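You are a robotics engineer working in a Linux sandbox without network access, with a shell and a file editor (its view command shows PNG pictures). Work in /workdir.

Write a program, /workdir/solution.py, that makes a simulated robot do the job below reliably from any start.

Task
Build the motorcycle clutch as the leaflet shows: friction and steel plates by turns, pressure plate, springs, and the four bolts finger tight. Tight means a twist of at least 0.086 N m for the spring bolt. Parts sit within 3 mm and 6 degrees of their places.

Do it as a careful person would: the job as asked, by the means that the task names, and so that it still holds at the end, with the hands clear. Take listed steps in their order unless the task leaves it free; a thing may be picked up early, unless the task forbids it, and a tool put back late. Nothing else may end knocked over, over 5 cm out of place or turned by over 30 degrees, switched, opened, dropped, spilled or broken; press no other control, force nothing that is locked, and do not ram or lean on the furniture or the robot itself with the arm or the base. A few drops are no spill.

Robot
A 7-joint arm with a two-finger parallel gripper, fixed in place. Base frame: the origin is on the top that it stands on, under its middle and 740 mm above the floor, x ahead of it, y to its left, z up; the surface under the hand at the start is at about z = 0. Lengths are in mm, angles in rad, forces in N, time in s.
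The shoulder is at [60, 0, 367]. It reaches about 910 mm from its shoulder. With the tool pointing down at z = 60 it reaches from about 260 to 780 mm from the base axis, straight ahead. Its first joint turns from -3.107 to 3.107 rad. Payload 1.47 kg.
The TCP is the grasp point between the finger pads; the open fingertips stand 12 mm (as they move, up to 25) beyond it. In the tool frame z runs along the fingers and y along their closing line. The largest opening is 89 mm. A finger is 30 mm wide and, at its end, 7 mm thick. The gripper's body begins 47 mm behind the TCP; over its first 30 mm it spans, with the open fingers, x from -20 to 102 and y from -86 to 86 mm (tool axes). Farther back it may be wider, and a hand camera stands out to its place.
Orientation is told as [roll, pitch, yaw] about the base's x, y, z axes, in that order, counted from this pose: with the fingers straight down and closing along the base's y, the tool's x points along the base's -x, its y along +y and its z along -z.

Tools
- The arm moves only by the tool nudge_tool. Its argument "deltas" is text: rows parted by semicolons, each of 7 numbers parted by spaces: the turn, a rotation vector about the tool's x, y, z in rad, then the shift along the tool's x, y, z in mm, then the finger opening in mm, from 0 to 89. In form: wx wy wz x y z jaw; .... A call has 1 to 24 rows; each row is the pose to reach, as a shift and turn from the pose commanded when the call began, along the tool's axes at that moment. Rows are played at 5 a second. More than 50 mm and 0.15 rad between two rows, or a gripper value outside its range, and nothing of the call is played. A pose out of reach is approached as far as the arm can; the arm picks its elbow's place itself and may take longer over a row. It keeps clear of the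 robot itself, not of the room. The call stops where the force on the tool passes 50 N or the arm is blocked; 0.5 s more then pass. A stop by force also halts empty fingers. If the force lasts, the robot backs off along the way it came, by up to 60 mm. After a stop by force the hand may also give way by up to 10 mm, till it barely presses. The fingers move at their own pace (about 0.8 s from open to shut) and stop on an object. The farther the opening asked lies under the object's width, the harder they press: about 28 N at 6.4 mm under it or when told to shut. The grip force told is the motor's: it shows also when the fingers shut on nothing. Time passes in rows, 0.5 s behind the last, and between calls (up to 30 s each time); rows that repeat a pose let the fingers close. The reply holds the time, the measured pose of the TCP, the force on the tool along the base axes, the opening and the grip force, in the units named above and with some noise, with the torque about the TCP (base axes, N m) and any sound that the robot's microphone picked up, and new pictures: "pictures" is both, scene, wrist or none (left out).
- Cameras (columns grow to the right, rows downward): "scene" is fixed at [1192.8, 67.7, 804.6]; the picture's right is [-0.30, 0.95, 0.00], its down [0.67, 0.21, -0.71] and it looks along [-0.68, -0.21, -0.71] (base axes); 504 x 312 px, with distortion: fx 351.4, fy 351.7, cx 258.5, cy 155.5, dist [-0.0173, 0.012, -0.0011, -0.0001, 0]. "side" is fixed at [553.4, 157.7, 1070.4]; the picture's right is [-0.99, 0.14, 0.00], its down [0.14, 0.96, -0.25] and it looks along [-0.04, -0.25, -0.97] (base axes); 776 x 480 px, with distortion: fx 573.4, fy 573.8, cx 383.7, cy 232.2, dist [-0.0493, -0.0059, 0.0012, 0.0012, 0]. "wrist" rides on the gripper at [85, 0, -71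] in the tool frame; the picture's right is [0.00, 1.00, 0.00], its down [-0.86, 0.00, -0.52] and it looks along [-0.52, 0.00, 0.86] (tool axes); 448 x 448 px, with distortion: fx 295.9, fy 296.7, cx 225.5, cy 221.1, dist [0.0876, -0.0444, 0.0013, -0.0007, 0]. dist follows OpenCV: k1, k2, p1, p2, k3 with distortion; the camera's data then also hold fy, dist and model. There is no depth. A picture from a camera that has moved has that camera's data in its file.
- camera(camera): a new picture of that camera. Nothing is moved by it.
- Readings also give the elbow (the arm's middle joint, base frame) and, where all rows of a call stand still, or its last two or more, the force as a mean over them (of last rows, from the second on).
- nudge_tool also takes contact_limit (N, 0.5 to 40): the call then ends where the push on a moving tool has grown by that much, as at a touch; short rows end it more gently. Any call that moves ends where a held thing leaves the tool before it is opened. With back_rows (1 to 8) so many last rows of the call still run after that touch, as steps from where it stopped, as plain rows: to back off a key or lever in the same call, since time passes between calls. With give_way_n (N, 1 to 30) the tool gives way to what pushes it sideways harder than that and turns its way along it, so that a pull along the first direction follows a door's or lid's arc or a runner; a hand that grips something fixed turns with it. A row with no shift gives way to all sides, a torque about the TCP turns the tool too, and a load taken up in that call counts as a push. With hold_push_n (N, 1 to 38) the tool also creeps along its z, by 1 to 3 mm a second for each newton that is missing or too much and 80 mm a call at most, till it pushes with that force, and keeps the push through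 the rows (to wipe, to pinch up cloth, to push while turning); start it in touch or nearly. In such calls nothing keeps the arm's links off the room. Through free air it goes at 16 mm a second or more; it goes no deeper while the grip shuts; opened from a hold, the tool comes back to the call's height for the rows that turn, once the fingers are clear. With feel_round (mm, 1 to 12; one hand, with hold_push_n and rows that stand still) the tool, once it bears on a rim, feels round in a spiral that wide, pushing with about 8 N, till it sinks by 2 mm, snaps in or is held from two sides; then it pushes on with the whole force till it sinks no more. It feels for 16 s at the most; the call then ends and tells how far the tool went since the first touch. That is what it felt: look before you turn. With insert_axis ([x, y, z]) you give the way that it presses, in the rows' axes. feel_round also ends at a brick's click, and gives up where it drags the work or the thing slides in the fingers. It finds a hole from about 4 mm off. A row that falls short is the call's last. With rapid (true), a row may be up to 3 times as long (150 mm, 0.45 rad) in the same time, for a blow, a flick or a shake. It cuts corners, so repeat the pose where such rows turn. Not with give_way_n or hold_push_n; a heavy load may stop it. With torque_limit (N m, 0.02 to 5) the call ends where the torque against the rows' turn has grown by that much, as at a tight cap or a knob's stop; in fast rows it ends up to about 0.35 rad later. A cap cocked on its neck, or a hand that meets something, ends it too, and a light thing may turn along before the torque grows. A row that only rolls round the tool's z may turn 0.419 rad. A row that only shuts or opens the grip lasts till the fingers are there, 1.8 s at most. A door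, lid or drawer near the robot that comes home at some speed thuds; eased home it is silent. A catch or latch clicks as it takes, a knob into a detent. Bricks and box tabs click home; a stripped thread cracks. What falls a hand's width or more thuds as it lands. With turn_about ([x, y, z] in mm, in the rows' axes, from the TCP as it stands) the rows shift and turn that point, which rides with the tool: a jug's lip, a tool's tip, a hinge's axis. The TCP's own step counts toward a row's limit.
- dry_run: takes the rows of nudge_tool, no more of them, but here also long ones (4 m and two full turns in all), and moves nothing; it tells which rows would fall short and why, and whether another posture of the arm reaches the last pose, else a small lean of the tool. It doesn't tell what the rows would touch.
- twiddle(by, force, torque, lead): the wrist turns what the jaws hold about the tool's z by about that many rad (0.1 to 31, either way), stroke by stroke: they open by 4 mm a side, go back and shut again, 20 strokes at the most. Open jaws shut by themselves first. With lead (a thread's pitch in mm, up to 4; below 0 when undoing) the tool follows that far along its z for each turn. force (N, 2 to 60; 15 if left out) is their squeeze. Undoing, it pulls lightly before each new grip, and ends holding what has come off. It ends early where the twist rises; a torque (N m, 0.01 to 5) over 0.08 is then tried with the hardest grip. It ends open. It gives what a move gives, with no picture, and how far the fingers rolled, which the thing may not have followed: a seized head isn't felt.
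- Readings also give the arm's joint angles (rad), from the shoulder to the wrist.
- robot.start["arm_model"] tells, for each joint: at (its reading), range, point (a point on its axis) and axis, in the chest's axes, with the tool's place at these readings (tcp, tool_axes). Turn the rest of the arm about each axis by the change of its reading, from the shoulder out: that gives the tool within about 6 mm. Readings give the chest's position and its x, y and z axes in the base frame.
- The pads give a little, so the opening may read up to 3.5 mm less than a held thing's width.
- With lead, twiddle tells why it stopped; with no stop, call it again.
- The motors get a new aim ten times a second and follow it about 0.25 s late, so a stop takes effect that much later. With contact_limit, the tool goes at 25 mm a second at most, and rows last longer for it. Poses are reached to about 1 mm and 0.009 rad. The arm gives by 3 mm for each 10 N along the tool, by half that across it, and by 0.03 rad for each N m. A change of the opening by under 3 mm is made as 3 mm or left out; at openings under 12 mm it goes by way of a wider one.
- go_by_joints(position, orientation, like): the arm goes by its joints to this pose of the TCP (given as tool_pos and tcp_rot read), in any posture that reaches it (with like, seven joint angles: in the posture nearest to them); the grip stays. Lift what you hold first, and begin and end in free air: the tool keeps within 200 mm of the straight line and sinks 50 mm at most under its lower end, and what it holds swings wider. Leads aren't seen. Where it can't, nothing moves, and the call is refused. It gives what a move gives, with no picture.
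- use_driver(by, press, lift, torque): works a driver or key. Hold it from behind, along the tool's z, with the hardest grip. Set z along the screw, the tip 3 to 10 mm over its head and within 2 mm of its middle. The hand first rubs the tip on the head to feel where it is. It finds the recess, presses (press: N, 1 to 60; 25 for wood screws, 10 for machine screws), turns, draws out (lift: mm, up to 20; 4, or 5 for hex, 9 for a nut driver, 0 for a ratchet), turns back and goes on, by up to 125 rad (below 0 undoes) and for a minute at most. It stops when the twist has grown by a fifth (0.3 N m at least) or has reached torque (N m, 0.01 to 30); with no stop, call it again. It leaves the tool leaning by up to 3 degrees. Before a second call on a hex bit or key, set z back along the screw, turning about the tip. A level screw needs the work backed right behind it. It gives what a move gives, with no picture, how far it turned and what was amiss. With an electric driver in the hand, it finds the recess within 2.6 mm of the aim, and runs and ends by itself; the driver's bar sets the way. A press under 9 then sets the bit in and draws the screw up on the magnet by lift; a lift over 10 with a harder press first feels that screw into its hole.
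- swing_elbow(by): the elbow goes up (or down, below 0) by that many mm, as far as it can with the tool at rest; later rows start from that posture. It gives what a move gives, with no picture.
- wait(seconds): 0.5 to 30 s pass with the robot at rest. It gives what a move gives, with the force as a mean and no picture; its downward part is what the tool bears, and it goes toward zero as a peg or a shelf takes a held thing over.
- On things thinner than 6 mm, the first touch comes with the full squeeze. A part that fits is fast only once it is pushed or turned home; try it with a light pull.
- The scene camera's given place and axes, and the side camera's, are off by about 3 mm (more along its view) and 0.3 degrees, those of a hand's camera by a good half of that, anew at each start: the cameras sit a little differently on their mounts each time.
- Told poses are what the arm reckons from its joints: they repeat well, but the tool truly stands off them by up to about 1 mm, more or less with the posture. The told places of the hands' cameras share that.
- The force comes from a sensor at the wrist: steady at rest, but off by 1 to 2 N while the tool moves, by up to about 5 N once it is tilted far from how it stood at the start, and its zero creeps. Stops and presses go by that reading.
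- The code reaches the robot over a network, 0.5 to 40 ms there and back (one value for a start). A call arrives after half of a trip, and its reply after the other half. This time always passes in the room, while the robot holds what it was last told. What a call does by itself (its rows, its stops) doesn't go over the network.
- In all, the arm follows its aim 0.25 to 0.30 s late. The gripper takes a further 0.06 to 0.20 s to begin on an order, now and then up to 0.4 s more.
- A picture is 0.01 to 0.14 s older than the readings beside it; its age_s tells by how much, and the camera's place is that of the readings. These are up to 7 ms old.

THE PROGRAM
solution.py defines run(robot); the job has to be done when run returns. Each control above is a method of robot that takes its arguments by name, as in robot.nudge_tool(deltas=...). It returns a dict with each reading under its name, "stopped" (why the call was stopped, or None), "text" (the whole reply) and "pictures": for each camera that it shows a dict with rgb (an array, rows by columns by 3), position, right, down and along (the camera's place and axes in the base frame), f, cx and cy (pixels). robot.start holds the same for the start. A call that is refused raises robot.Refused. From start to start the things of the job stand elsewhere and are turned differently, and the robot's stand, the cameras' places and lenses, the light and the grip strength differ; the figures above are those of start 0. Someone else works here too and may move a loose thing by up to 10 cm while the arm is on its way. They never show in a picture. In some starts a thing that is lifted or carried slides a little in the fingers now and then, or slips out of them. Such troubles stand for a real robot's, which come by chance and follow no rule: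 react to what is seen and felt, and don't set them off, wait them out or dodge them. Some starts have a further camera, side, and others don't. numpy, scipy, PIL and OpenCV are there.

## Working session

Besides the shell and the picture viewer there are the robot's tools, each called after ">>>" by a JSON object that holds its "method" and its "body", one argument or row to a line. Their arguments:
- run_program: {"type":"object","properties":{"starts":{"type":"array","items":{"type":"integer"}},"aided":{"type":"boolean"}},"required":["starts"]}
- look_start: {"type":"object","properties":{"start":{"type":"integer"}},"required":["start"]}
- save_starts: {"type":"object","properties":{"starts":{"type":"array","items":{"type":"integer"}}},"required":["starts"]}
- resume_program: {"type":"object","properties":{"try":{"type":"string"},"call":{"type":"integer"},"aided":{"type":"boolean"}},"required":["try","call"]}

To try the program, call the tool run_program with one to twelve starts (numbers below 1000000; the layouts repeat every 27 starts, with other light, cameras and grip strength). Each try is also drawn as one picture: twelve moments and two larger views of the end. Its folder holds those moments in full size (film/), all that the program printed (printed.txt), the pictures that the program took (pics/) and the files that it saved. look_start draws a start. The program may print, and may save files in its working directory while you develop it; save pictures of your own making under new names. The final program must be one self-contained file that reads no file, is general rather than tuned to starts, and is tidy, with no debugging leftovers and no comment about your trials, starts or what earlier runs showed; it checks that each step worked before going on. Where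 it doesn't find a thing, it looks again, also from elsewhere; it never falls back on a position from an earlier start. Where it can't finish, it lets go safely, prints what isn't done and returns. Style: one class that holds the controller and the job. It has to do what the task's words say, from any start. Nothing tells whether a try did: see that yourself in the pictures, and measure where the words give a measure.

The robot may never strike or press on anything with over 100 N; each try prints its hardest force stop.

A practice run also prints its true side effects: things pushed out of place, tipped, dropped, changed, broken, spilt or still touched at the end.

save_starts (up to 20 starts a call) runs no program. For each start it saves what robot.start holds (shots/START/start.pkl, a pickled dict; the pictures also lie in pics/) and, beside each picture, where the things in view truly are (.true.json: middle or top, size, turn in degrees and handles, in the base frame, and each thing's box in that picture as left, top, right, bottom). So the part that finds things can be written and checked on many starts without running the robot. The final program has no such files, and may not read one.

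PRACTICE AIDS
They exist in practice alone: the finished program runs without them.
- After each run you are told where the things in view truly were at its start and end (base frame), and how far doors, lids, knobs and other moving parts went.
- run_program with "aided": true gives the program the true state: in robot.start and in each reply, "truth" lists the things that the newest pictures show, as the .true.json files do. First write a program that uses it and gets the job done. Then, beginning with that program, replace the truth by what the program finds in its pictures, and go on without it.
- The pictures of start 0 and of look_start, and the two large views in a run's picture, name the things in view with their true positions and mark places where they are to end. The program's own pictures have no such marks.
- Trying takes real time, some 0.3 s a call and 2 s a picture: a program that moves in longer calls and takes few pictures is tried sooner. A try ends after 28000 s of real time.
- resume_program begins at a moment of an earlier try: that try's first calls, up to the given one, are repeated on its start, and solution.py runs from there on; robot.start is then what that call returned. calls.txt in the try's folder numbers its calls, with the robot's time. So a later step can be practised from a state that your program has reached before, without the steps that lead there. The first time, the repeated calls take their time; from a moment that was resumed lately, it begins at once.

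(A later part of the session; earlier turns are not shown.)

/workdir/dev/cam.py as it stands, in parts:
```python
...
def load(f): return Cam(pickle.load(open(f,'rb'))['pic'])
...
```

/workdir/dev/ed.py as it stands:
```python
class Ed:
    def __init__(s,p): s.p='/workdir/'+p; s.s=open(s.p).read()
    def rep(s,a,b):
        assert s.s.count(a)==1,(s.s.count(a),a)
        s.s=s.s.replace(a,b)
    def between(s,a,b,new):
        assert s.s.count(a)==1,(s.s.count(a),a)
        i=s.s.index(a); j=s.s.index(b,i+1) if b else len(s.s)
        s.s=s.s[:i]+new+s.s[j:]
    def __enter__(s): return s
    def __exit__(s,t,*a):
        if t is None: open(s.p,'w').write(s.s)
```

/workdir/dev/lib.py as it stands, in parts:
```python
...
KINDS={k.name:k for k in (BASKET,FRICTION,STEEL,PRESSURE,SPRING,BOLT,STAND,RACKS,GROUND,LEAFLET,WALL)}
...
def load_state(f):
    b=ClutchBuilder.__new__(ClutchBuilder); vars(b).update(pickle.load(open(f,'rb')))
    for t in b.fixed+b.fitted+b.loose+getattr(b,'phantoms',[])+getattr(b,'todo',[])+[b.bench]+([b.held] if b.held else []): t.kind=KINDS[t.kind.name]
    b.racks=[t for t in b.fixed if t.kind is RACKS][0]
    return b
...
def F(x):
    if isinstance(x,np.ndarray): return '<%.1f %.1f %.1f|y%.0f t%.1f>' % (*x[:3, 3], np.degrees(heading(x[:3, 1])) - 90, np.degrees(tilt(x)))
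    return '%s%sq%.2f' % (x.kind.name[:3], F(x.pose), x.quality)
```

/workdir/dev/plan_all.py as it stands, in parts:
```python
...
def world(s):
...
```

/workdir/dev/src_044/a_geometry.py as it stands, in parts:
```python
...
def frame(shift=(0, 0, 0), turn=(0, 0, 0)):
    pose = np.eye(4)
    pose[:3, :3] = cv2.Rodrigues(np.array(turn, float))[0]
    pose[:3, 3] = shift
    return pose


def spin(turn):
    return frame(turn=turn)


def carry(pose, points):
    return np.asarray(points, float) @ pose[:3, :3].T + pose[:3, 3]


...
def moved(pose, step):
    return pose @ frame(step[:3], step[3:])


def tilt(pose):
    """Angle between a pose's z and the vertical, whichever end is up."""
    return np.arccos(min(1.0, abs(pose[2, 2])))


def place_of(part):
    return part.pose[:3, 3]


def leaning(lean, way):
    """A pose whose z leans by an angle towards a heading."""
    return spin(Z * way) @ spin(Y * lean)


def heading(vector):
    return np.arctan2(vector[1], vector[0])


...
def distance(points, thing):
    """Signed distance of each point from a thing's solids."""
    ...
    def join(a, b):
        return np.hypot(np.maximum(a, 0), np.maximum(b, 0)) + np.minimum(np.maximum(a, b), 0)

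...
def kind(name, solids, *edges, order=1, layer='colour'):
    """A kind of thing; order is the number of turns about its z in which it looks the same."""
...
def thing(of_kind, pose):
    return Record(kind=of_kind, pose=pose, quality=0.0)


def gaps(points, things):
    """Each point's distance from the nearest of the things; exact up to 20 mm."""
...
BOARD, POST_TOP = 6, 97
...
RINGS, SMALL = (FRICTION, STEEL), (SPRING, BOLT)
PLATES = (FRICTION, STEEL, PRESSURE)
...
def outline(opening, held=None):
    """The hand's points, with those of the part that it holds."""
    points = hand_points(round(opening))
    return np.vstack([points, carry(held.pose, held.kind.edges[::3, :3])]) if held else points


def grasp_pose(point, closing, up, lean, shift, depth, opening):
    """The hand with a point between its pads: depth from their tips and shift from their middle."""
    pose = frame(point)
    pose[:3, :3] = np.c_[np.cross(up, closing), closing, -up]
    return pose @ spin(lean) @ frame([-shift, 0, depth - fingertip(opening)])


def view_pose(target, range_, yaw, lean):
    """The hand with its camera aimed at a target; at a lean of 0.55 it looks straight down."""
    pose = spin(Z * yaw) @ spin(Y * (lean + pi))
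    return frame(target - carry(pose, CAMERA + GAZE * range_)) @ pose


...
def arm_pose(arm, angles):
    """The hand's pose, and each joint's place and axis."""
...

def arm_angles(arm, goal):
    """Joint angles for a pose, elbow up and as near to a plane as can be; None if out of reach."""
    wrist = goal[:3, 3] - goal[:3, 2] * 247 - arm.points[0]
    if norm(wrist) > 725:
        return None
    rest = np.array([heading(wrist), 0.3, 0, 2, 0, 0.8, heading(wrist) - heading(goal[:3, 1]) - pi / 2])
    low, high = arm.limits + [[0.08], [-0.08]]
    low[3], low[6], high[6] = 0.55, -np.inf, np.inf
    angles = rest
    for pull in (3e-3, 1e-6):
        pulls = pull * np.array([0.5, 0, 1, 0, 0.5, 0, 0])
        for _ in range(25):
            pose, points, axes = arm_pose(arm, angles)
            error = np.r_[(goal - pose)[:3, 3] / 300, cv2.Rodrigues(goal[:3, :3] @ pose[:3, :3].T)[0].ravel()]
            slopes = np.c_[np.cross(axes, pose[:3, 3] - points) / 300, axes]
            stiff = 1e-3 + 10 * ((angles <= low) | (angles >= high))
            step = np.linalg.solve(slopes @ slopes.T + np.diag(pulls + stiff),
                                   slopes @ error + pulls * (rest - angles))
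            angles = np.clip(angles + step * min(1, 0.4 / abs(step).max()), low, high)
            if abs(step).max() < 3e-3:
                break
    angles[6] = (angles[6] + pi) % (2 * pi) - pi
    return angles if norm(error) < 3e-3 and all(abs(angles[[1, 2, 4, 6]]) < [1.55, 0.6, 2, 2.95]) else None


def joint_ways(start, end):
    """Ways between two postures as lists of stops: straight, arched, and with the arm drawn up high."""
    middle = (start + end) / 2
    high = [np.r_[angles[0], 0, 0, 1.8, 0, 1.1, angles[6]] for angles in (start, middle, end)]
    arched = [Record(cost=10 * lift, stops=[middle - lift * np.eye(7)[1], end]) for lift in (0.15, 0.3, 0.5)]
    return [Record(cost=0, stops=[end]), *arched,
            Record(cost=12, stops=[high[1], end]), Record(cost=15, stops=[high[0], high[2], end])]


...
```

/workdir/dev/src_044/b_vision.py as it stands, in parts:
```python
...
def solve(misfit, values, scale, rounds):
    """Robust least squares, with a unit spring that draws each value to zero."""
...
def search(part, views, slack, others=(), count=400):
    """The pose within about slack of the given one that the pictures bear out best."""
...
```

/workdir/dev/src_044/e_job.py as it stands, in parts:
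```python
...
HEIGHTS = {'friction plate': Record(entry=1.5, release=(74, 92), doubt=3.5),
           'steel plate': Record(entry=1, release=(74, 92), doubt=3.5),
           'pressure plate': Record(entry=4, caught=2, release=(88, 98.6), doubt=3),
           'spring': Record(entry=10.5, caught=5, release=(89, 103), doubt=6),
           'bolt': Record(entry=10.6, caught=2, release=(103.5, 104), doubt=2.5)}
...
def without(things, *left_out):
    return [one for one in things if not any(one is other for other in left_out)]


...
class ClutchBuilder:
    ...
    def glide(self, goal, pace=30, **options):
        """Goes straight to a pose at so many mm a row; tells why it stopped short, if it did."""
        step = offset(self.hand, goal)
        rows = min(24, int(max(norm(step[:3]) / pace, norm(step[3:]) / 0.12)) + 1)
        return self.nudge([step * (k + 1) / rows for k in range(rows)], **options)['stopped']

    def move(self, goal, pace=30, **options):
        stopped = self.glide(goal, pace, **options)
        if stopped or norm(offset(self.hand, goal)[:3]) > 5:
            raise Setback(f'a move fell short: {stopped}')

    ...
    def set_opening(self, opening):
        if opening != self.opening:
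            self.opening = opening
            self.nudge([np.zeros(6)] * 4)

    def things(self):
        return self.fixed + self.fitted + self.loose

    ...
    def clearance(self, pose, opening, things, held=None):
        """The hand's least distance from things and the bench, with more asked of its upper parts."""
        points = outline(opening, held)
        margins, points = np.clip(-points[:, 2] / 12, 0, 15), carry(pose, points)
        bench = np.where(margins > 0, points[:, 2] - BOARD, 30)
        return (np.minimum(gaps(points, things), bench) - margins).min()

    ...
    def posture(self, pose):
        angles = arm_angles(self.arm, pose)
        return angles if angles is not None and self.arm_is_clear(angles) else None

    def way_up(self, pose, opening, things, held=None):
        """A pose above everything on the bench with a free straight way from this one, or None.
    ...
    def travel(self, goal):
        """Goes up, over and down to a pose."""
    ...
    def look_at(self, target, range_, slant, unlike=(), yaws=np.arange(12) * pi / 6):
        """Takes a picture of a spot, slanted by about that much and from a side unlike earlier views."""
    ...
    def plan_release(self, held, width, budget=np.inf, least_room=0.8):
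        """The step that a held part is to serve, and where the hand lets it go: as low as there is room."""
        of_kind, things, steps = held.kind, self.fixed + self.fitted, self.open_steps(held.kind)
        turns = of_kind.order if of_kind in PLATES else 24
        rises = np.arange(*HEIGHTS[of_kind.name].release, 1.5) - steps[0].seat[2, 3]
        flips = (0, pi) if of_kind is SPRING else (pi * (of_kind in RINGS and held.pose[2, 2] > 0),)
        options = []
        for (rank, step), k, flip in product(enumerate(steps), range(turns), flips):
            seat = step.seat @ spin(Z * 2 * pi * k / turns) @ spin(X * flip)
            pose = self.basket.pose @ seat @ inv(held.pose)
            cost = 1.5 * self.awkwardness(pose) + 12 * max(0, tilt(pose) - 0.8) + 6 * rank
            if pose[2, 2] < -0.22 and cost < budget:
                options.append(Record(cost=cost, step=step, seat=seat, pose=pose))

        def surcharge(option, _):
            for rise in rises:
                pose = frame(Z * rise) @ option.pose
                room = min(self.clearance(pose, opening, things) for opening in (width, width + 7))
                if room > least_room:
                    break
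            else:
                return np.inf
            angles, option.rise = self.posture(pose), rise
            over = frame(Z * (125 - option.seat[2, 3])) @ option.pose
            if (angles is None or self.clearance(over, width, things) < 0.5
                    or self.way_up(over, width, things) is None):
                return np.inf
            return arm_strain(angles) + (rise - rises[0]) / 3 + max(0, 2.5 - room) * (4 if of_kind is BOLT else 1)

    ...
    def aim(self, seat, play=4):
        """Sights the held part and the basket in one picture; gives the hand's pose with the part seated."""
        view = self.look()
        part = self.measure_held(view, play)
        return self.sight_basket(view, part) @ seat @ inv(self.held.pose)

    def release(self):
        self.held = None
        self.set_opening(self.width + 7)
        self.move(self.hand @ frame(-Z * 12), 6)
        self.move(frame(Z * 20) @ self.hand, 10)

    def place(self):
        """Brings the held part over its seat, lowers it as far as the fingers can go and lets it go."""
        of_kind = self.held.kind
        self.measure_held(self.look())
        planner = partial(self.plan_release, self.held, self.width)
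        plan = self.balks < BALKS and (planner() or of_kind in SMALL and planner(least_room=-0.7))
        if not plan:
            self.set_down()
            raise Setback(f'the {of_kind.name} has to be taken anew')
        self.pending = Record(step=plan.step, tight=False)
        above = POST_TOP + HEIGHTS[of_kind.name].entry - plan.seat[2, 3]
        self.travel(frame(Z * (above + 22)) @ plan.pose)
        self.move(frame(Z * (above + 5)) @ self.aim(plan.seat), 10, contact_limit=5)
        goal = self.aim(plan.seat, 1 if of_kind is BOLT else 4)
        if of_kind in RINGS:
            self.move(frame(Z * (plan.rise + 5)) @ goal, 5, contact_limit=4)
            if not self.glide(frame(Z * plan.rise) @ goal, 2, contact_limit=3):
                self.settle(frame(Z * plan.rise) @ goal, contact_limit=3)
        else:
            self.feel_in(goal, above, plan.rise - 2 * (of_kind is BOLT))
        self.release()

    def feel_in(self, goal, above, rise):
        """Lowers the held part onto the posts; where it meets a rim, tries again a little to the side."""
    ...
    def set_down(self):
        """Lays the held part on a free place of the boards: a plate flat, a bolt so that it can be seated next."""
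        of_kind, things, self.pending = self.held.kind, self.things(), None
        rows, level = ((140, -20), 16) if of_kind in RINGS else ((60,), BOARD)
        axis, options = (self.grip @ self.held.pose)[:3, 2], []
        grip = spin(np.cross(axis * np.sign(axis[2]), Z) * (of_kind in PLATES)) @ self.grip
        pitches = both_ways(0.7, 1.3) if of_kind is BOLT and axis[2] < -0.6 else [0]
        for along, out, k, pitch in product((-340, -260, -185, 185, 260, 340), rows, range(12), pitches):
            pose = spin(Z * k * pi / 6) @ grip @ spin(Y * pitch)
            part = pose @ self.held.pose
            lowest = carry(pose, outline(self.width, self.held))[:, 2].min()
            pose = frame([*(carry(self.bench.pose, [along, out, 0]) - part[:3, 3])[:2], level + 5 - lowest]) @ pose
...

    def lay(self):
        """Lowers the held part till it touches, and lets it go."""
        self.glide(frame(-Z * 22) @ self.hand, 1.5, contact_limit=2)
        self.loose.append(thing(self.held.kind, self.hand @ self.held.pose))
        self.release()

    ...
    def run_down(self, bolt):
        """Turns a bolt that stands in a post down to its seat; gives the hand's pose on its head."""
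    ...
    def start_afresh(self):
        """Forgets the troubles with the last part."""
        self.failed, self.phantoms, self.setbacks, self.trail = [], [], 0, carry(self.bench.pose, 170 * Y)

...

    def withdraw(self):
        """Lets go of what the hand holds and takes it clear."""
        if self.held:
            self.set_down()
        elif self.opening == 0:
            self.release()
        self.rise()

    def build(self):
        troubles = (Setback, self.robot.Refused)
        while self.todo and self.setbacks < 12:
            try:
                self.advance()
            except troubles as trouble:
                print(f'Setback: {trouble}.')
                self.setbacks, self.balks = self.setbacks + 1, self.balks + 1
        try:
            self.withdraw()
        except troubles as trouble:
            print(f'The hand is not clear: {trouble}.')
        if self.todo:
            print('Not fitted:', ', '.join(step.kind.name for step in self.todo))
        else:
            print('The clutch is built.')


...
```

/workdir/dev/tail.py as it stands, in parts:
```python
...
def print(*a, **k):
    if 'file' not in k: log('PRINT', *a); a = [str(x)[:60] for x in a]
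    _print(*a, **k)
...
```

View /workdir/runs/044_start143/film.png

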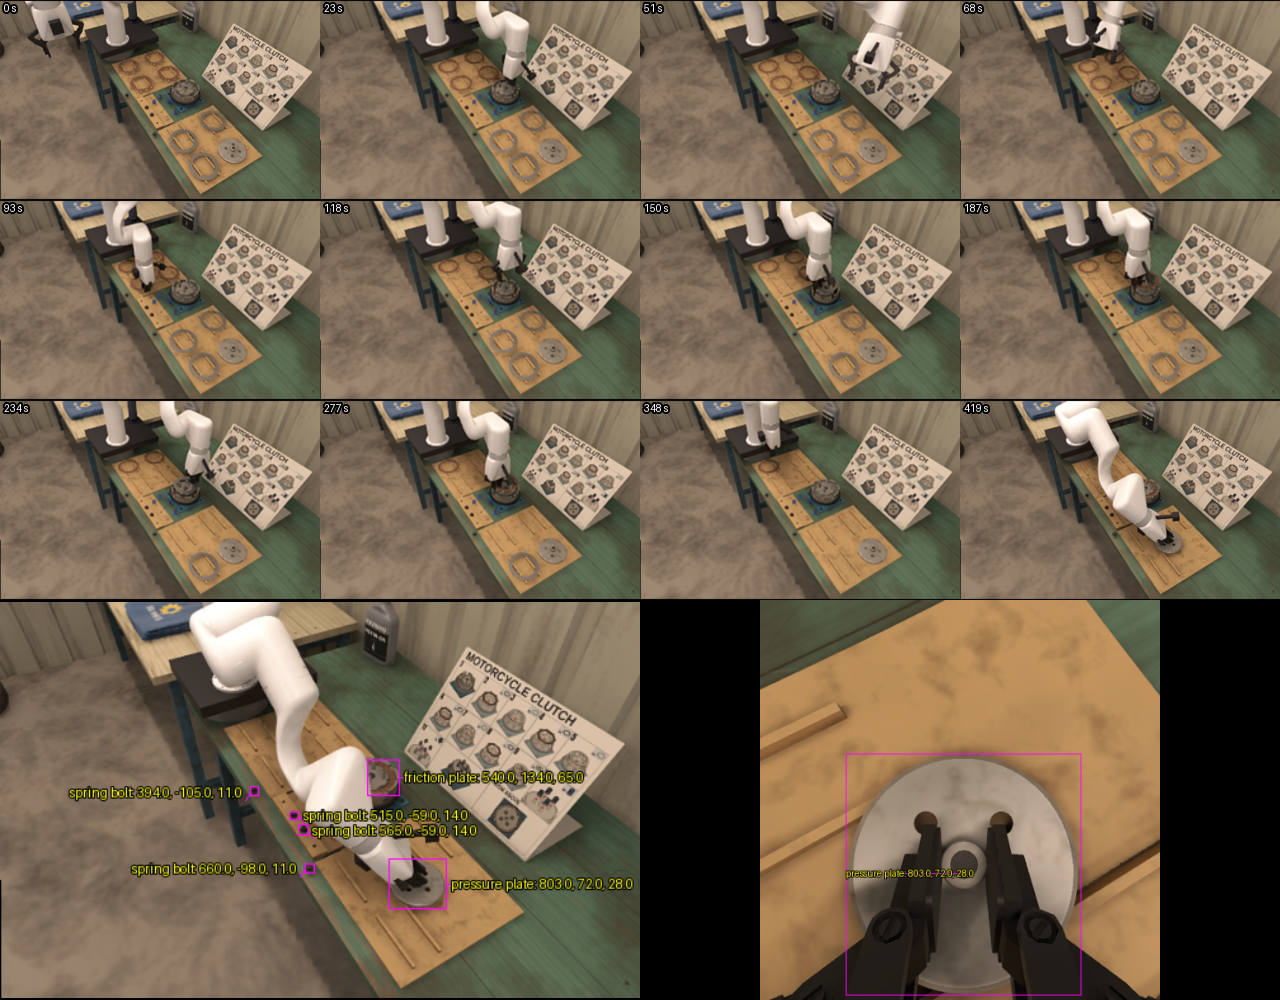

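```bash
cd /workdir; ls runs/044_start143/state* | tr '\n' ' '; cat > dev/t57.py <<'E'
exec(open('/workdir/dev/lib.py').read())
b=load_state('runs/044_start143/state264.pkl')
plan=b.plan_release(b.held,b.width); things=b.things()
goal=frame(Z*(POST_TOP+4+22-plan.seat[2,3]))@plan.pose
print(F(goal),b.posture(goal))
print('room',[(t.kind.name,round(b.clearance(goal,b.width,[t],b.held),1)) for t in things if b.clearance(goal,b.width,[t],b.held)<5])
rise=CRUISE-carry(goal,outline(b.width,b.held))[:,2].min(); print('rise',rise)
up=frame(Z*rise)@goal; print(arm_angles(b.arm,up),b.posture(up),b.way_up(goal,b.width,things,b.held))
print('from',b.way_up(b.hand,b.width,things,b.held))
for dz in range(-40,60,10): print(dz,arm_angles(b.arm,frame(Z*dz)@goal))
E
python3 dev/t57.py
```

```text
runs/044_start143/state0.pkl runs/044_start143/state100.pkl runs/044_start143/state104.pkl runs/044_start143/state116.pkl runs/044_start143/state128.pkl runs/044_start143/state132.pkl runs/044_start143/state147.pkl runs/044_start143/state160.pkl runs/044_start143/state164.pkl runs/044_start143/state176.pkl runs/044_start143/state188.pkl runs/044_start143/state192.pkl runs/044_start143/state207.pkl runs/044_start143/state219.pkl runs/044_start143/state223.pkl runs/044_start143/state235.pkl runs/044_start143/state247.pkl runs/044_start143/state251.pkl runs/044_start143/state263.pkl runs/044_start143/state264.pkl runs/044_start143/state265.pkl runs/044_start143/state270.pkl runs/044_start143/state274.pkl runs/044_start143/state275.pkl runs/044_start143/state276.pkl runs/044_start143/state277.pkl runs/044_start143/state278.pkl runs/044_start143/state279.pkl runs/044_start143/state280.pkl runs/044_start143/state281.pkl runs/044_start143/state37.pkl runs/044_start143/state51.pkl runs/044_start143/state69.pkl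 runs/044_start143/state73.pkl runs/044_start143/state88.pkl <530.0 133.4 153.1|y-180 t40.6> [ 0.59  0.39 -0.09  2.6   0.59 -0.56 -0.09]
room []
rise 20.88968051533712
None None None
from [[  0.76  -0.     0.65 871.7 ]
 [  0.    -1.    -0.   134.3 ]
 [  0.65   0.    -0.76 174.11]
 [  0.     0.     0.     1.  ]]
-40 [ 0.56  0.54 -0.07  2.57  0.47 -0.67  0.03]
-30 [ 0.57  0.5  -0.08  2.58  0.49 -0.64  0.  ]
-20 [ 0.58  0.47 -0.08  2.59  0.52 -0.62 -0.02]
-10 [ 0.59  0.43 -0.08  2.6   0.55 -0.59 -0.05]
0 [ 0.59  0.39 -0.09  2.6   0.59 -0.56 -0.09]
10 None
20 None
30 None
40 None
50 None
```

```bash
cd /workdir; cat >> dev/t57.py <<'E'
import inspect
s=src[src.index('def arm_angles'):src.index('def joint_ways')]
s=s.replace("    return angles if norm","    print('   ',angles,norm(error),_)\n    return angles if norm").replace('def arm_angles','def aa')
exec(s)
for dz in (0,10,20,40,80): aa(b.arm,frame(Z*dz)@goal)
print(b.arm.limits)
E
python3 dev/t57.py | tail -8
```

```text
50 None
    [ 0.59  0.39 -0.09  2.6   0.59 -0.56 -0.09] 0.00016249547624708655 1
    [ 0.16  0.23  0.08  2.36 -2.28  0.22  2.45] 0.0006667967158827249 1
    [ 0.17  0.21  0.06  2.36 -2.23  0.2   2.41] 0.0007716743078938626 1
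    [ 0.21  0.15  0.01  2.38 -2.12  0.16  2.29] 4.45573591599753e-05 2
    [ 0.26  0.03 -0.07  2.44 -1.8   0.12  1.94] 8.189445450831897e-05 2
[[-3.05 -2.02 -3.05 -0.05 -3.05 -1.66 -3.05]
 [ 3.05  2.06  3.05  3.16  3.05  3.11  3.05]]
```

```bash
cd /workdir; cat > /tmp/e.py <<'E'
exec(open('/workdir/dev/ed.py').read())
with Ed('src/a_geometry.py') as e:
    e.rep('''def arm_angles(arm, goal):
    """Joint angles for a pose, elbow up and as near to a plane as can be; None if out of reach."""''',
'''def arm_angles(arm, goal, bend=0.8):
    """Joint angles for a pose: elbow up, the wrist bent either way, and near to a plane; None if out of reach."""''')
    e.rep("0.3, 0, 2, 0, 0.8, heading(wrist)","0.3, 0, 2, 0, bend, heading(wrist)")
    e.rep("""    return angles if norm(error) < 3e-3 and all(abs(angles[[1, 2, 4, 6]]) < [1.55, 0.6, 2, 2.95]) else None
""","""    if norm(error) < 3e-3 and all(abs(angles[[1, 2, 4, 6]]) < [1.55, 0.6, 2, 2.95]):
        return angles
    return arm_angles(arm, goal, -bend) if bend > 0 else None
""")
with Ed('src/e_job.py') as e:
    e.rep("""        rises = np.arange(*HEIGHTS[of_kind.name].release, 1.5) - steps[0].seat[2, 3]
""","""        rises = np.arange(*HEIGHTS[of_kind.name].release, 1.5) - steps[0].seat[2, 3]
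        above = POST_TOP + HEIGHTS[of_kind.name].entry - steps[0].seat[2, 3]
""")
    e.rep("options.append(Record(cost=cost, step=step, seat=seat, pose=pose))","options.append(Record(cost=cost, step=step, seat=seat, pose=pose, above=above))")
    e.rep("""            over = frame(Z * (125 - option.seat[2, 3])) @ option.pose
            if (angles is None or self.clearance(over, width, things) < 0.5
                    or self.way_up(over, width, things) is None):
""","""            over = option.over = frame(Z * (above + 22)) @ option.pose
            if (angles is None or self.clearance(over, width, things) < 0.5
                    or self.way_up(over, width, things, held) is None):
""")
    e.rep("""        above = POST_TOP + HEIGHTS[of_kind.name].entry - plan.seat[2, 3]
        self.travel(frame(Z * (above + 22)) @ plan.pose)
        self.move(frame(Z * (above + 5)) @ self.aim(plan.seat), 10, contact_limit=5)
""","""        self.travel(plan.over)
        self.move(frame(Z * (plan.above + 5)) @ self.aim(plan.seat), 10, contact_limit=5)
""")
    e.rep("self.feel_in(goal, above, plan.rise","self.feel_in(goal, plan.above, plan.rise")
    e.rep("((140, -20), 16) if of_kind in RINGS else","((140, -20), 16) if of_kind in PLATES else")
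    e.rep('''    def lay(self):
        """Lowers the held part till it touches, and lets it go."""
        self.glide(frame(-Z * 22) @ self.hand, 1.5, contact_limit=2)
''','''    def lay(self, depth=22):
        """Lowers the held part till it touches, and lets it go."""
        self.glide(frame(-Z * depth) @ self.hand, 1.5, contact_limit=2)
''')
    e.between("    def withdraw(self):","        if self.todo:\n            print('Not fitted",'''    def attempt(self, action):
        try:
            action()
        except (Setback, self.robot.Refused) as trouble:
            print(f'Setback: {trouble}.')
            self.setbacks, self.balks = self.setbacks + 1, self.balks + 1

    def withdraw(self):
        """Lays down what the hand holds, if need be right below it, and takes the hand clear."""
        if self.held:
            self.attempt(self.set_down)
        if self.held:
            self.attempt(partial(self.lay, self.hand[2, 3]))
        if self.opening == 0:
            self.attempt(self.release)
        self.attempt(self.rise)

    def build(self):
        while self.todo and self.setbacks < 12:
            self.attempt(self.advance)
        self.withdraw()
''')
E
python3 /tmp/e.py; tail -45 src/e_job.py; python3 dev/t57.py | head -24; awk 'length>120' src/*.py
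```

```text
    def start_afresh(self):
        """Forgets the troubles with the last part."""
        self.failed, self.phantoms, self.setbacks, self.trail = [], [], 0, carry(self.bench.pose, 170 * Y)

    def advance(self):
        if not self.held and self.opening == 0:
            self.set_opening(self.width + 7)
        if not self.ready:
            self.prepare()
        elif self.held:
            self.place()
        elif self.pending:
            self.finish()
        else:
            self.fetch()

    def attempt(self, action):
        try:
            action()
        except (Setback, self.robot.Refused) as trouble:
            print(f'Setback: {trouble}.')
            self.setbacks, self.balks = self.setbacks + 1, self.balks + 1

    def withdraw(self):
        """Lays down what the hand holds, if need be right below it, and takes the hand clear."""
        if self.held:
            self.attempt(self.set_down)
        if self.held:
            self.attempt(partial(self.lay, self.hand[2, 3]))
        if self.opening == 0:
            self.attempt(self.release)
        self.attempt(self.rise)

    def build(self):
        while self.todo and self.setbacks < 12:
            self.attempt(self.advance)
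        self.withdraw()
        if self.todo:
            print('Not fitted:', ', '.join(step.kind.name for step in self.todo))
        else:
            print('The clutch is built.')


def run(robot):
    ClutchBuilder(robot).build()
<530.0 133.4 153.1|y-180 t40.6> [ 0.59  0.39 -0.09  2.6   0.59 -0.56 -0.09]
room []
rise 20.88968051533712
[ 0.62  0.32 -0.09  2.6   0.69 -0.51 -0.19] [ 0.62  0.32 -0.09  2.6   0.69 -0.51 -0.19] [[  0.76   0.     0.65 530.02]
 [  0.    -1.     0.   133.45]
 [  0.65   0.    -0.76 174.  ]
 [  0.     0.     0.     1.  ]]
from [[  0.76  -0.     0.65 871.7 ]
 [  0.    -1.    -0.   134.3 ]
 [  0.65   0.    -0.76 174.11]
 [  0.     0.     0.     1.  ]]
-40 [ 0.56  0.54 -0.07  2.57  0.47 -0.67  0.03]
-30 [ 0.57  0.5  -0.08  2.58  0.49 -0.64  0.  ]
-20 [ 0.58  0.47 -0.08  2.59  0.52 -0.62 -0.02]
-10 [ 0.59  0.43 -0.08  2.6   0.55 -0.59 -0.05]
0 [ 0.59  0.39 -0.09  2.6   0.59 -0.56 -0.09]
10 [ 0.6   0.35 -0.09  2.6   0.63 -0.54 -0.14]
20 [ 0.61  0.32 -0.09  2.6   0.69 -0.51 -0.19]
30 [ 0.63  0.29 -0.09  2.6   0.75 -0.49 -0.25]
40 [ 0.64  0.25 -0.08  2.59  0.82 -0.46 -0.32]
50 [ 0.65  0.22 -0.08  2.58  0.92 -0.44 -0.41]
[[-3.05 -2.02 -3.05 -0.05 -3.05 -1.66 -3.05]
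 [ 3.05  2.06  3.05  3.16  3.05  3.11  3.05]]
```

```bash
cd /workdir; nproc; free -g | head -2; dev/mk; cat > dev/t58.py <<'E'
exec(open('/workdir/dev/lib.py').read())
import re
seen={}
for d in sorted(glob.glob('runs/03[789]_*')+glob.glob('runs/04*')):
    s=int(d.split('start')[1]); t=open(d+'/log.txt').read()
    m=re.search(r'ben<(\S+) (\S+) \S+\|y(\S+) ',t); l=re.search(r'locate_leaflet +\[(.*?)\]',t)
    if m and l: seen[s%27]=(s,m.groups(),l.group(1))
for k in sorted(seen): print(k,seen[k])
print(pickle.load(open('shots/1/start.pkl','rb')).keys())
for k in sorted(glob.glob('shots/*'),key=lambda s:int(s[6:]))[:27]:
    d=pickle.load(open(k+'/start.pkl','rb')); print(k,d['tool_pos'],d['chest position'],end=' ; ')
E
python3 dev/t58.py
```

```text
2
               total        used        free      shared  buff/cache   available
Mem:               3           0           3           0           0           3
0 (135, ('479.8', '-169.3', '-45'), '  -8.1 -189.5   18.3')
1 (136, ('478.7', '-286.7', '-225'), ' -88.2 -191.3   -6.9')
2 (137, ('478.9', '-172.6', '-45'), '   1.1 -192.3   16. ')
3 (138, ('510.5', '18.5', '-0'), '-143.5 -185.4   12.6')
4 (139, ('511.4', '117.6', '-0'), ' -11.3 -195.6   19.5')
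5 (140, ('444.0', '-207.3', '-45'), '  11.8 -216.     2.3')
6 (141, ('513.5', '118.5', '0'), '  43.6 -207.3  -13.8')
7 (142, ('444.0', '-136.1', '-45'), '  44.9 -146.3    1.1')
8 (143, ('540.9', '132.3', '-180'), '-123.1 -174.1    1.1')
9 (144, ('481.4', '-173.6', '-45'), '  93.  -209.7   -8. ')
10 (145, ('445.4', '-205.5', '-45'), '  36.9 -215.7    1.1')
11 (146, ('511.2', '116.0', '-0'), '  83.5 -193.4   -3.4')
12 (147, ('478.1', '-173.0', '-45'), '  20.4 -182.8   -3.4')
13 (148, ('512.5', '116.2', '-0'), ' -25.3 -188.4  -14.9')
14 (149, ('511.0', '117.1', '-0'), '   9.3 -133.9    5.7')
15 (150, ('510.5', '120.4', '0'), ' -97.1 -195.3   17.2')
16 (151, ('509.7', '117.0', '0'), '-145.8 -179.6   18.3')
17 (152, ('442.9', '-136.5', '-45'), '  96.4 -175.     4.6')
18 (153, ('510.8', '117.3', '-0'), ' -83.3 -169.2    9.2')
19 (127, ('479.3', '-169.2', '-45'), '  54.9 -183.8  -14.9')
20 (128, ('477.9', '-98.2', '-45'), '  49.8 -186.    -8. ')
21 (129, ('510.2', '121.3', '0'), ' -58.9 -201.6    8. ')
22 (130, ('508.9', '20.5', '0'), '-131.3 -142.8   10.3')
23 (131, ('509.7', '119.6', '0'), ' -28.7 -116.9   -2.3')
24 (132, ('476.6', '-171.6', '-45'), '  31.3 -169.3   -2.3')
25 (133, ('511.4', '16.3', '-0'), ' -89.6 -211.7    5.7')
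26 (134, ('510.8', '119.1', '-0'), '   0. -120.    0.')
dict_keys(['stopped', 'text', 't', 'tool_pos', 'tcp_rot', 'contact_force', 'torque', 'gripper_width', 'grip_force', 'joint angles', 'elbow', 'chest position', 'chest axes', 'pictures', 'arm_model'])
shots/0 [210.7, -292.5, 296.5] [-0.1, 0.1, 367.1] ; shots/1 [330.1, -330.8, 291.0] [-0.0, -0.0, 367.0] ; shots/2 [417.2, -30.3, 331.0] [-0.1, -0.0, 366.9] ; shots/3 [379.9, 374.6, 364.6] [0.0, 0.0, 367.0] ; shots/4 [454.0, -90.8, 302.3] [0.0, -0.2, 366.9] ; shots/5 [453.8, -91.4, 364.2] [0.1, 0.1, 367.2] ; shots/6 [248.1, 366.5, 359.6] [0.0, 0.1, 367.0] ; shots/7 [445.7, 32.9, 327.5] [-0.1, 0.1, 367.0] ; shots/8 [375.4, 154.6, 374.8] [-0.0, -0.2, 366.9] ; shots/9 [240.3, -274.4, 285.0] [0.2, 0.1, 367.0] ; shots/10 [444.9, -127.0, 293.8] [0.0, 0.0, 366.8] ; shots/11 [290.0, 416.7, 313.0] [-0.1, 0.1, 367.0] ; shots/12 [329.9, -292.3, 332.3] [-0.1, -0.1, 367.0] ; shots/13 [432.2, 313.7, 330.4] [-0.0, -0.0, 367.0] ; shots/14 [514.8, 22.2, 329.5] [0.0, -0.1, 367.1] ; shots/15 [293.3, 274.7, 323.8] [0.1, 0.0, 367.1] ; shots/16 [461.4, 211.7, 278.4] [0.0, -0.0, 367.0] ; shots/17 [309.1, -263.9, 376.4] [0.0, -0.0, 367.0] ; shots/18 [216.0, 462.3, 382.4] [0.1, -0.0, 366.9] ; shots/19 [359.5, 139.5, 387.8] [0.1, -0.1, 366.8] ; shots/20 [422.1, 327.0, 347.0] [-0.1, -0.1, 367.0] ; shots/21 [223.1, 321.2, 288.0] [0.0, 0.2, 366.9] ; shots/22 [416.9, -13.0, 336.8] [-0.1, 0.2, 367.0] ; shots/23 [181.9, 373.2, 289.8] [-0.2, 0.0, 367.0] ; shots/24 [420.3, 85.6, 356.0] [-0.0, -0.0, 367.2] ; shots/25 [446.8, -122.2, 290.7] [-0.1, -0.2, 367.3] ; shots/26 [309.8, 294.3, 331.1] [-0.1, 0.0, 367.2] ; 
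```

```bash
cd /workdir; cat > dev/mklib.py <<'E'
exec(open('/workdir/dev/lib.py').read())
import re
W=[]
for d in sorted(glob.glob('runs/04[1-9]_*')):
    t=open(d+'/log.txt').read()
    if 'clutch is built' not in t: continue
    parts=[];seen=set()
    for f in sorted(glob.glob(d+'/state*.pkl'),key=lambda f:int(re.search(r'state(\d+)',f).group(1)))[1:]:
        s=pickle.load(open(f,'rb'))
        if s['held'] is not None and s['grip'].tobytes() not in seen:
            seen.add(s['grip'].tobytes()); parts.append((len(s['fitted']),s['held'].kind.name,inv(s['bench'].pose)@s['grip']@s['held'].pose))
    first={};again=[]
    for n,k,p in parts:
        if n in first: again.append((k,p))
        else: first[n]=(k,p)
    W.append(dict(run=d,parts=list(first.values()),again=again,leaflet=inv(s['bench'].pose)@s['leaflet'].pose))
pickle.dump(W,open('dev/worlds.pkl','wb')); print(len(W),[len(w['parts']) for w in W],sum(len(w['again']) for w in W))
E
python3 dev/mklib.py
cat > dev/mock.py <<'E'
exec(open('/workdir/dev/lib.py').read())
import sys,traceback
W=[w for w in pickle.load(open('/workdir/dev/worlds.pkl','rb')) if len(w['parts'])==16]
START=pickle.load(open('/workdir/shots/1/start.pkl','rb'))
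def track(part,view,slack,others=()):
    p=thing(part.kind,part.pose); p.quality=.6; return p
class Rb:
    start=START
    class Refused(Exception): pass
M=np.diag([-1,1,1,1.]); MY=np.diag([1,-1,1,1.])
class Mock(ClutchBuilder):
    def __init__(s,seed):
        super().__init__(Rb()); g=s.g=np.random.default_rng(seed); s.msgs=[]; s.expect=0; s.n=0
        uv=np.array([(-510,-117),(-510,-17),(540,133),(-460,-217),(-460,-167),(-410,-217),(-407,-269),(-510,-67),(-540,83)][g.integers(9)],float)
        if g.random()<.4: uv[0]*=-1
        if g.random()<.3: uv+=g.uniform(-20,20,2)
        yaw=np.round((heading(-uv)+g.uniform(-.2,.2))/(pi/4))*pi/4
        s.B=inv(frame([*uv,0],Z*yaw)); s.desc='stand %s'%uv.round()
        a,b,c=(W[g.integers(len(W))] for _ in range(3)); s.L=c['leaflet']
        parts=[p for p in a['parts'] if KINDS[p[0]] in PLATES]+[(k,M@p@MY if m else p) for m in [g.random()<.5] for k,p in b['parts'] if KINDS[k] in SMALL]
        s.world=[thing(KINDS[k],s.B@p) for k,p in parts]
        for t in s.world:
            t.quality=.5
            if t.kind in SMALL and abs(t.pose[2,2])<.75: t.pose=frame(place_of(t))@spin(Z*g.uniform(0,6.3)*(g.random()<.3))@frame(-place_of(t))@t.pose
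        for _ in range(2):
            t=s.world[g.integers(16)]; d=np.r_[g.uniform(-70,70,2),0]; new=thing(t.kind,frame(d)@t.pose); u,v,_z=carry(inv(s.B),place_of(new))
            pts=carry(new.pose,new.kind.edges[:,:3])
            if t.kind in SMALL and v<245 and gaps(pts,without(s.world,t)+[thing(BASKET,s.B),thing(RACKS,s.B)]).min()>3 and abs(gaps(pts,[thing(GROUND,s.B)]).min())<2.5: t.pose=new.pose
    def call(s,control,**k):
        s.n+=1; stopped=None
        if control=='nudge_tool':
            start=s.hand
            for row in k['deltas'].split(';'):
                r=np.array(row.split(),float); goal=moved(start,np.r_[r[3:6],r[:3]]); q=s.angles.copy()
                for _ in range(30):
                    pose,pts,ax=arm_pose(s.arm,q); e=np.r_[(goal-pose)[:3,3]/300,cv2.Rodrigues(goal[:3,:3]@pose[:3,:3].T)[0].ravel()]
                    if norm(e)<1e-4: break
                    J=np.c_[np.cross(ax,pose[:3,3]-pts)/300,ax]; q=np.clip(q+np.linalg.solve(J@J.T+1e-3*np.eye(7),J@e),*s.arm.limits)
                s.angles,s.hand=q,(goal if norm(e)<3e-3 else pose)
            s.width=r[6] or s.expect
        if control=='go_by_joints':
            s.angles=np.array(k['like']); s.hand=arm_pose(s.arm,s.angles)[0]
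        return dict(stopped='x' if control=='twiddle' else None,torque=[0,0,0],**{'fingers rolled':30})
    def look(s): return Record(pose=s.hand@frame(CAMERA),hand=s.hand)
    def prepare(s):
        s.fixed,s.basket=[s.stand],None
        s.glide(frame(Z*max(0,400-s.hand[2,3]))@s.hand); s.look_at(X*520,560,0,yaws=[pi]); s.look_at(s.B[:3,3],520,0)
        s.basket,s.bench=thing(BASKET,s.B),thing(GROUND,s.B); s.leaflet=thing(LEAFLET,s.B@frame(-120*Y)); s.fixed+=[s.basket,s.leaflet,thing(WALL,s.B)]
        a=heading(s.B[:3,1]); s.look_at(carry(s.B,-170*Y),520,0,yaws=[a,a+pi]); s.leaflet.pose=s.B@s.L
        spot=s.B[:3,3]+60*Z; az=heading(spot-s.arm.points[0]); s.set_opening(0)
        s.travel(grasp_pose(carry(s.B,POSTS[0]+POST_TOP*Z),carry(spin(Z*az),-Y),Z,0*Z,0,-8,0)); s.move(frame(35*Z)@s.hand); s.set_opening(89); k=0
        for turn,lean,range_ in ((0,0.5,260),(0,0.05,180),(1.4,0.1,195),(2.6,0,210),(-1.4,0.1,195),(-2.6,0,210)):
            pose=view_pose(spot,range_,az+pi+turn,lean)
            if s.posture(pose) is not None and s.clearance(pose,89,s.fixed)>4: s.travel(pose); k+=1
        if k<4: s.msgs.append('only %d calibration views'%k)
        s.racks=thing(RACKS,s.B); s.fixed.append(s.racks); s.ready=True; s.start_afresh()
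        for spot in carry(s.B,[(-260,60,18),(260,60,18)]): s.look_at(spot,400,0)
        for spot in carry(s.B,[(-110,180,14),(110,180,14)]): s.look_at(spot,300,0)
        s.loose=list(s.world)
    def search_for(s,k,least): pass
    def inspect(s,part,least):
        spot,small=place_of(part),part.kind in SMALL; part.quality=SHELVED; s.cur=part
        views=[s.look_at(spot,190 if small else 260,.45 if small else .2)]
        if small or tilt(part.pose)>.06 or spot[2]>25: s.look_at(spot,190 if small else 260,.45,views)
        part.quality=.5; return part
    def pick(s,part,plan):
        s.expect=plan.width; super().pick(part,plan)
    def measure_held(s,view,play=4): return thing(s.held.kind,s.hand@s.held.pose)
    def sight_basket(s,view,*o): return s.basket.pose
    def lay(s,depth=22):
        p=s.hand@s.held.pose; k=s.held.kind
        if k is BOLT: p=frame([*p[:2,3],BOARD+9.3])@leaning(BOLT_LEAN,heading(p[:3,2]))
        elif k is SPRING: p=frame([*p[:2,3],BOARD+10.5]) if abs(p[2,2])>.85 else frame([*p[:2,3],BOARD+8.1])@leaning(pi/2,heading(p[:3,2]))
        else: p=frame([*p[:2,3],19 if k in RINGS else 25],Z*heading(p[:3,0]))
        s.glide(frame(-Z*5)@s.hand); s.loose.append(thing(k,p)); s.release()
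    def sight_fitted(s,step):
        seat=s.basket.pose@step.seat; s.look_at(seat[:3,3],170 if step.kind in SMALL else 210,.5)
        return thing(step.kind,frame(Z*6*(step.kind is BOLT and not s.pending.tight))@seat)
    def tighten(s,bolt): s.run_down(bolt); s.set_opening(24); s.release()
    def attempt(s,action):
        try: action()
        except (Setback,Rb.Refused) as t:
            tb=[f.name for f in traceback.extract_tb(t.__traceback__)][1:]; c=getattr(s,'cur',None)
            s.msgs.append('%d %s [%s] %s'%(len(s.fitted),t,'>'.join(tb[1:]),c and F(inv(s.B)@c.pose))); s.setbacks+=1; s.balks+=1
print_=print
if __name__=='__main__' and len(sys.argv)>2:
    def print(*a): pass
    for seed in range(int(sys.argv[1]),int(sys.argv[2])):
        t=time.time(); b=Mock(seed)
        try: b.build()
        except Exception: b.msgs.append('CRASH '+traceback.format_exc()[-600:])
        out=[m for i,m in enumerate(b.msgs) if m not in b.msgs[:i]]
        print_(seed,b.desc,'OK' if not b.todo else 'FAILED',len(b.fitted),'%ds'%(time.time()-t),*['\n     '+m for m in out],flush=True)
E
OMP_NUM_THREADS=1 timeout 500 python3 dev/mock.py 0 6
```

```text
44 [16, 16, 16, 16, 16, 16, 16, 16, 16, 16, 16, 16, 16, 16, 16, 16, 16, 16, 16, 16, 16, 16, 16, 16, 16, 16, 16, 16, 16, 16, 16, 16, 16, 16, 16, 16, 16, 16, 16, 16, 16, 16, 16, 16] 33
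0 stand [491. -54.] FAILED 6 177s 
     4 there is no way to take the friction plate [fetch] <339.5 -19.6 18.4|y45 t0.2> 
     6 there is no way to take the friction plate [fetch] <339.5 -19.6 18.4|y45 t0.2>
1 stand [-442. -175.] FAILED 7 26s 
     7 there is no way to take the pressure plate [fetch] <-322.8 -1.8 15.7|y-5 t0.0>
2 stand [510. -67.] OK 16 24s
3 stand [510. -67.] OK 16 74s
4 stand [-407. -269.] OK 16 15s
5 stand [-407. -269.] OK 16 17s
```

```bash
cd /workdir; python3 - <<'E'
exec(open('/workdir/dev/ed.py').read())
with Ed('dev/mock.py') as e:
    e.rep("    def call(s,control","""        s.valid=all(distance(np.r_[place_of(t)[:2],85],s.stand)>(30 if t.kind is PRESSURE else 18) for t in s.world)
    def call(s,control""")
    e.rep("t=time.time(); b=Mock(seed)\n","t=time.time(); b=Mock(seed)\n        if not b.valid: continue\n")
E
(OMP_NUM_THREADS=1 OPENBLAS_NUM_THREADS=1 timeout 2400 python3 dev/mock.py 0 1000 > dev/mockA.txt 2>&1 &) ; (OMP_NUM_THREADS=1 OPENBLAS_NUM_THREADS=1 timeout 2400 python3 dev/mock.py 1000 2000 > dev/mockB.txt 2>&1 &); sleep 5; echo started
```

```text
started
```

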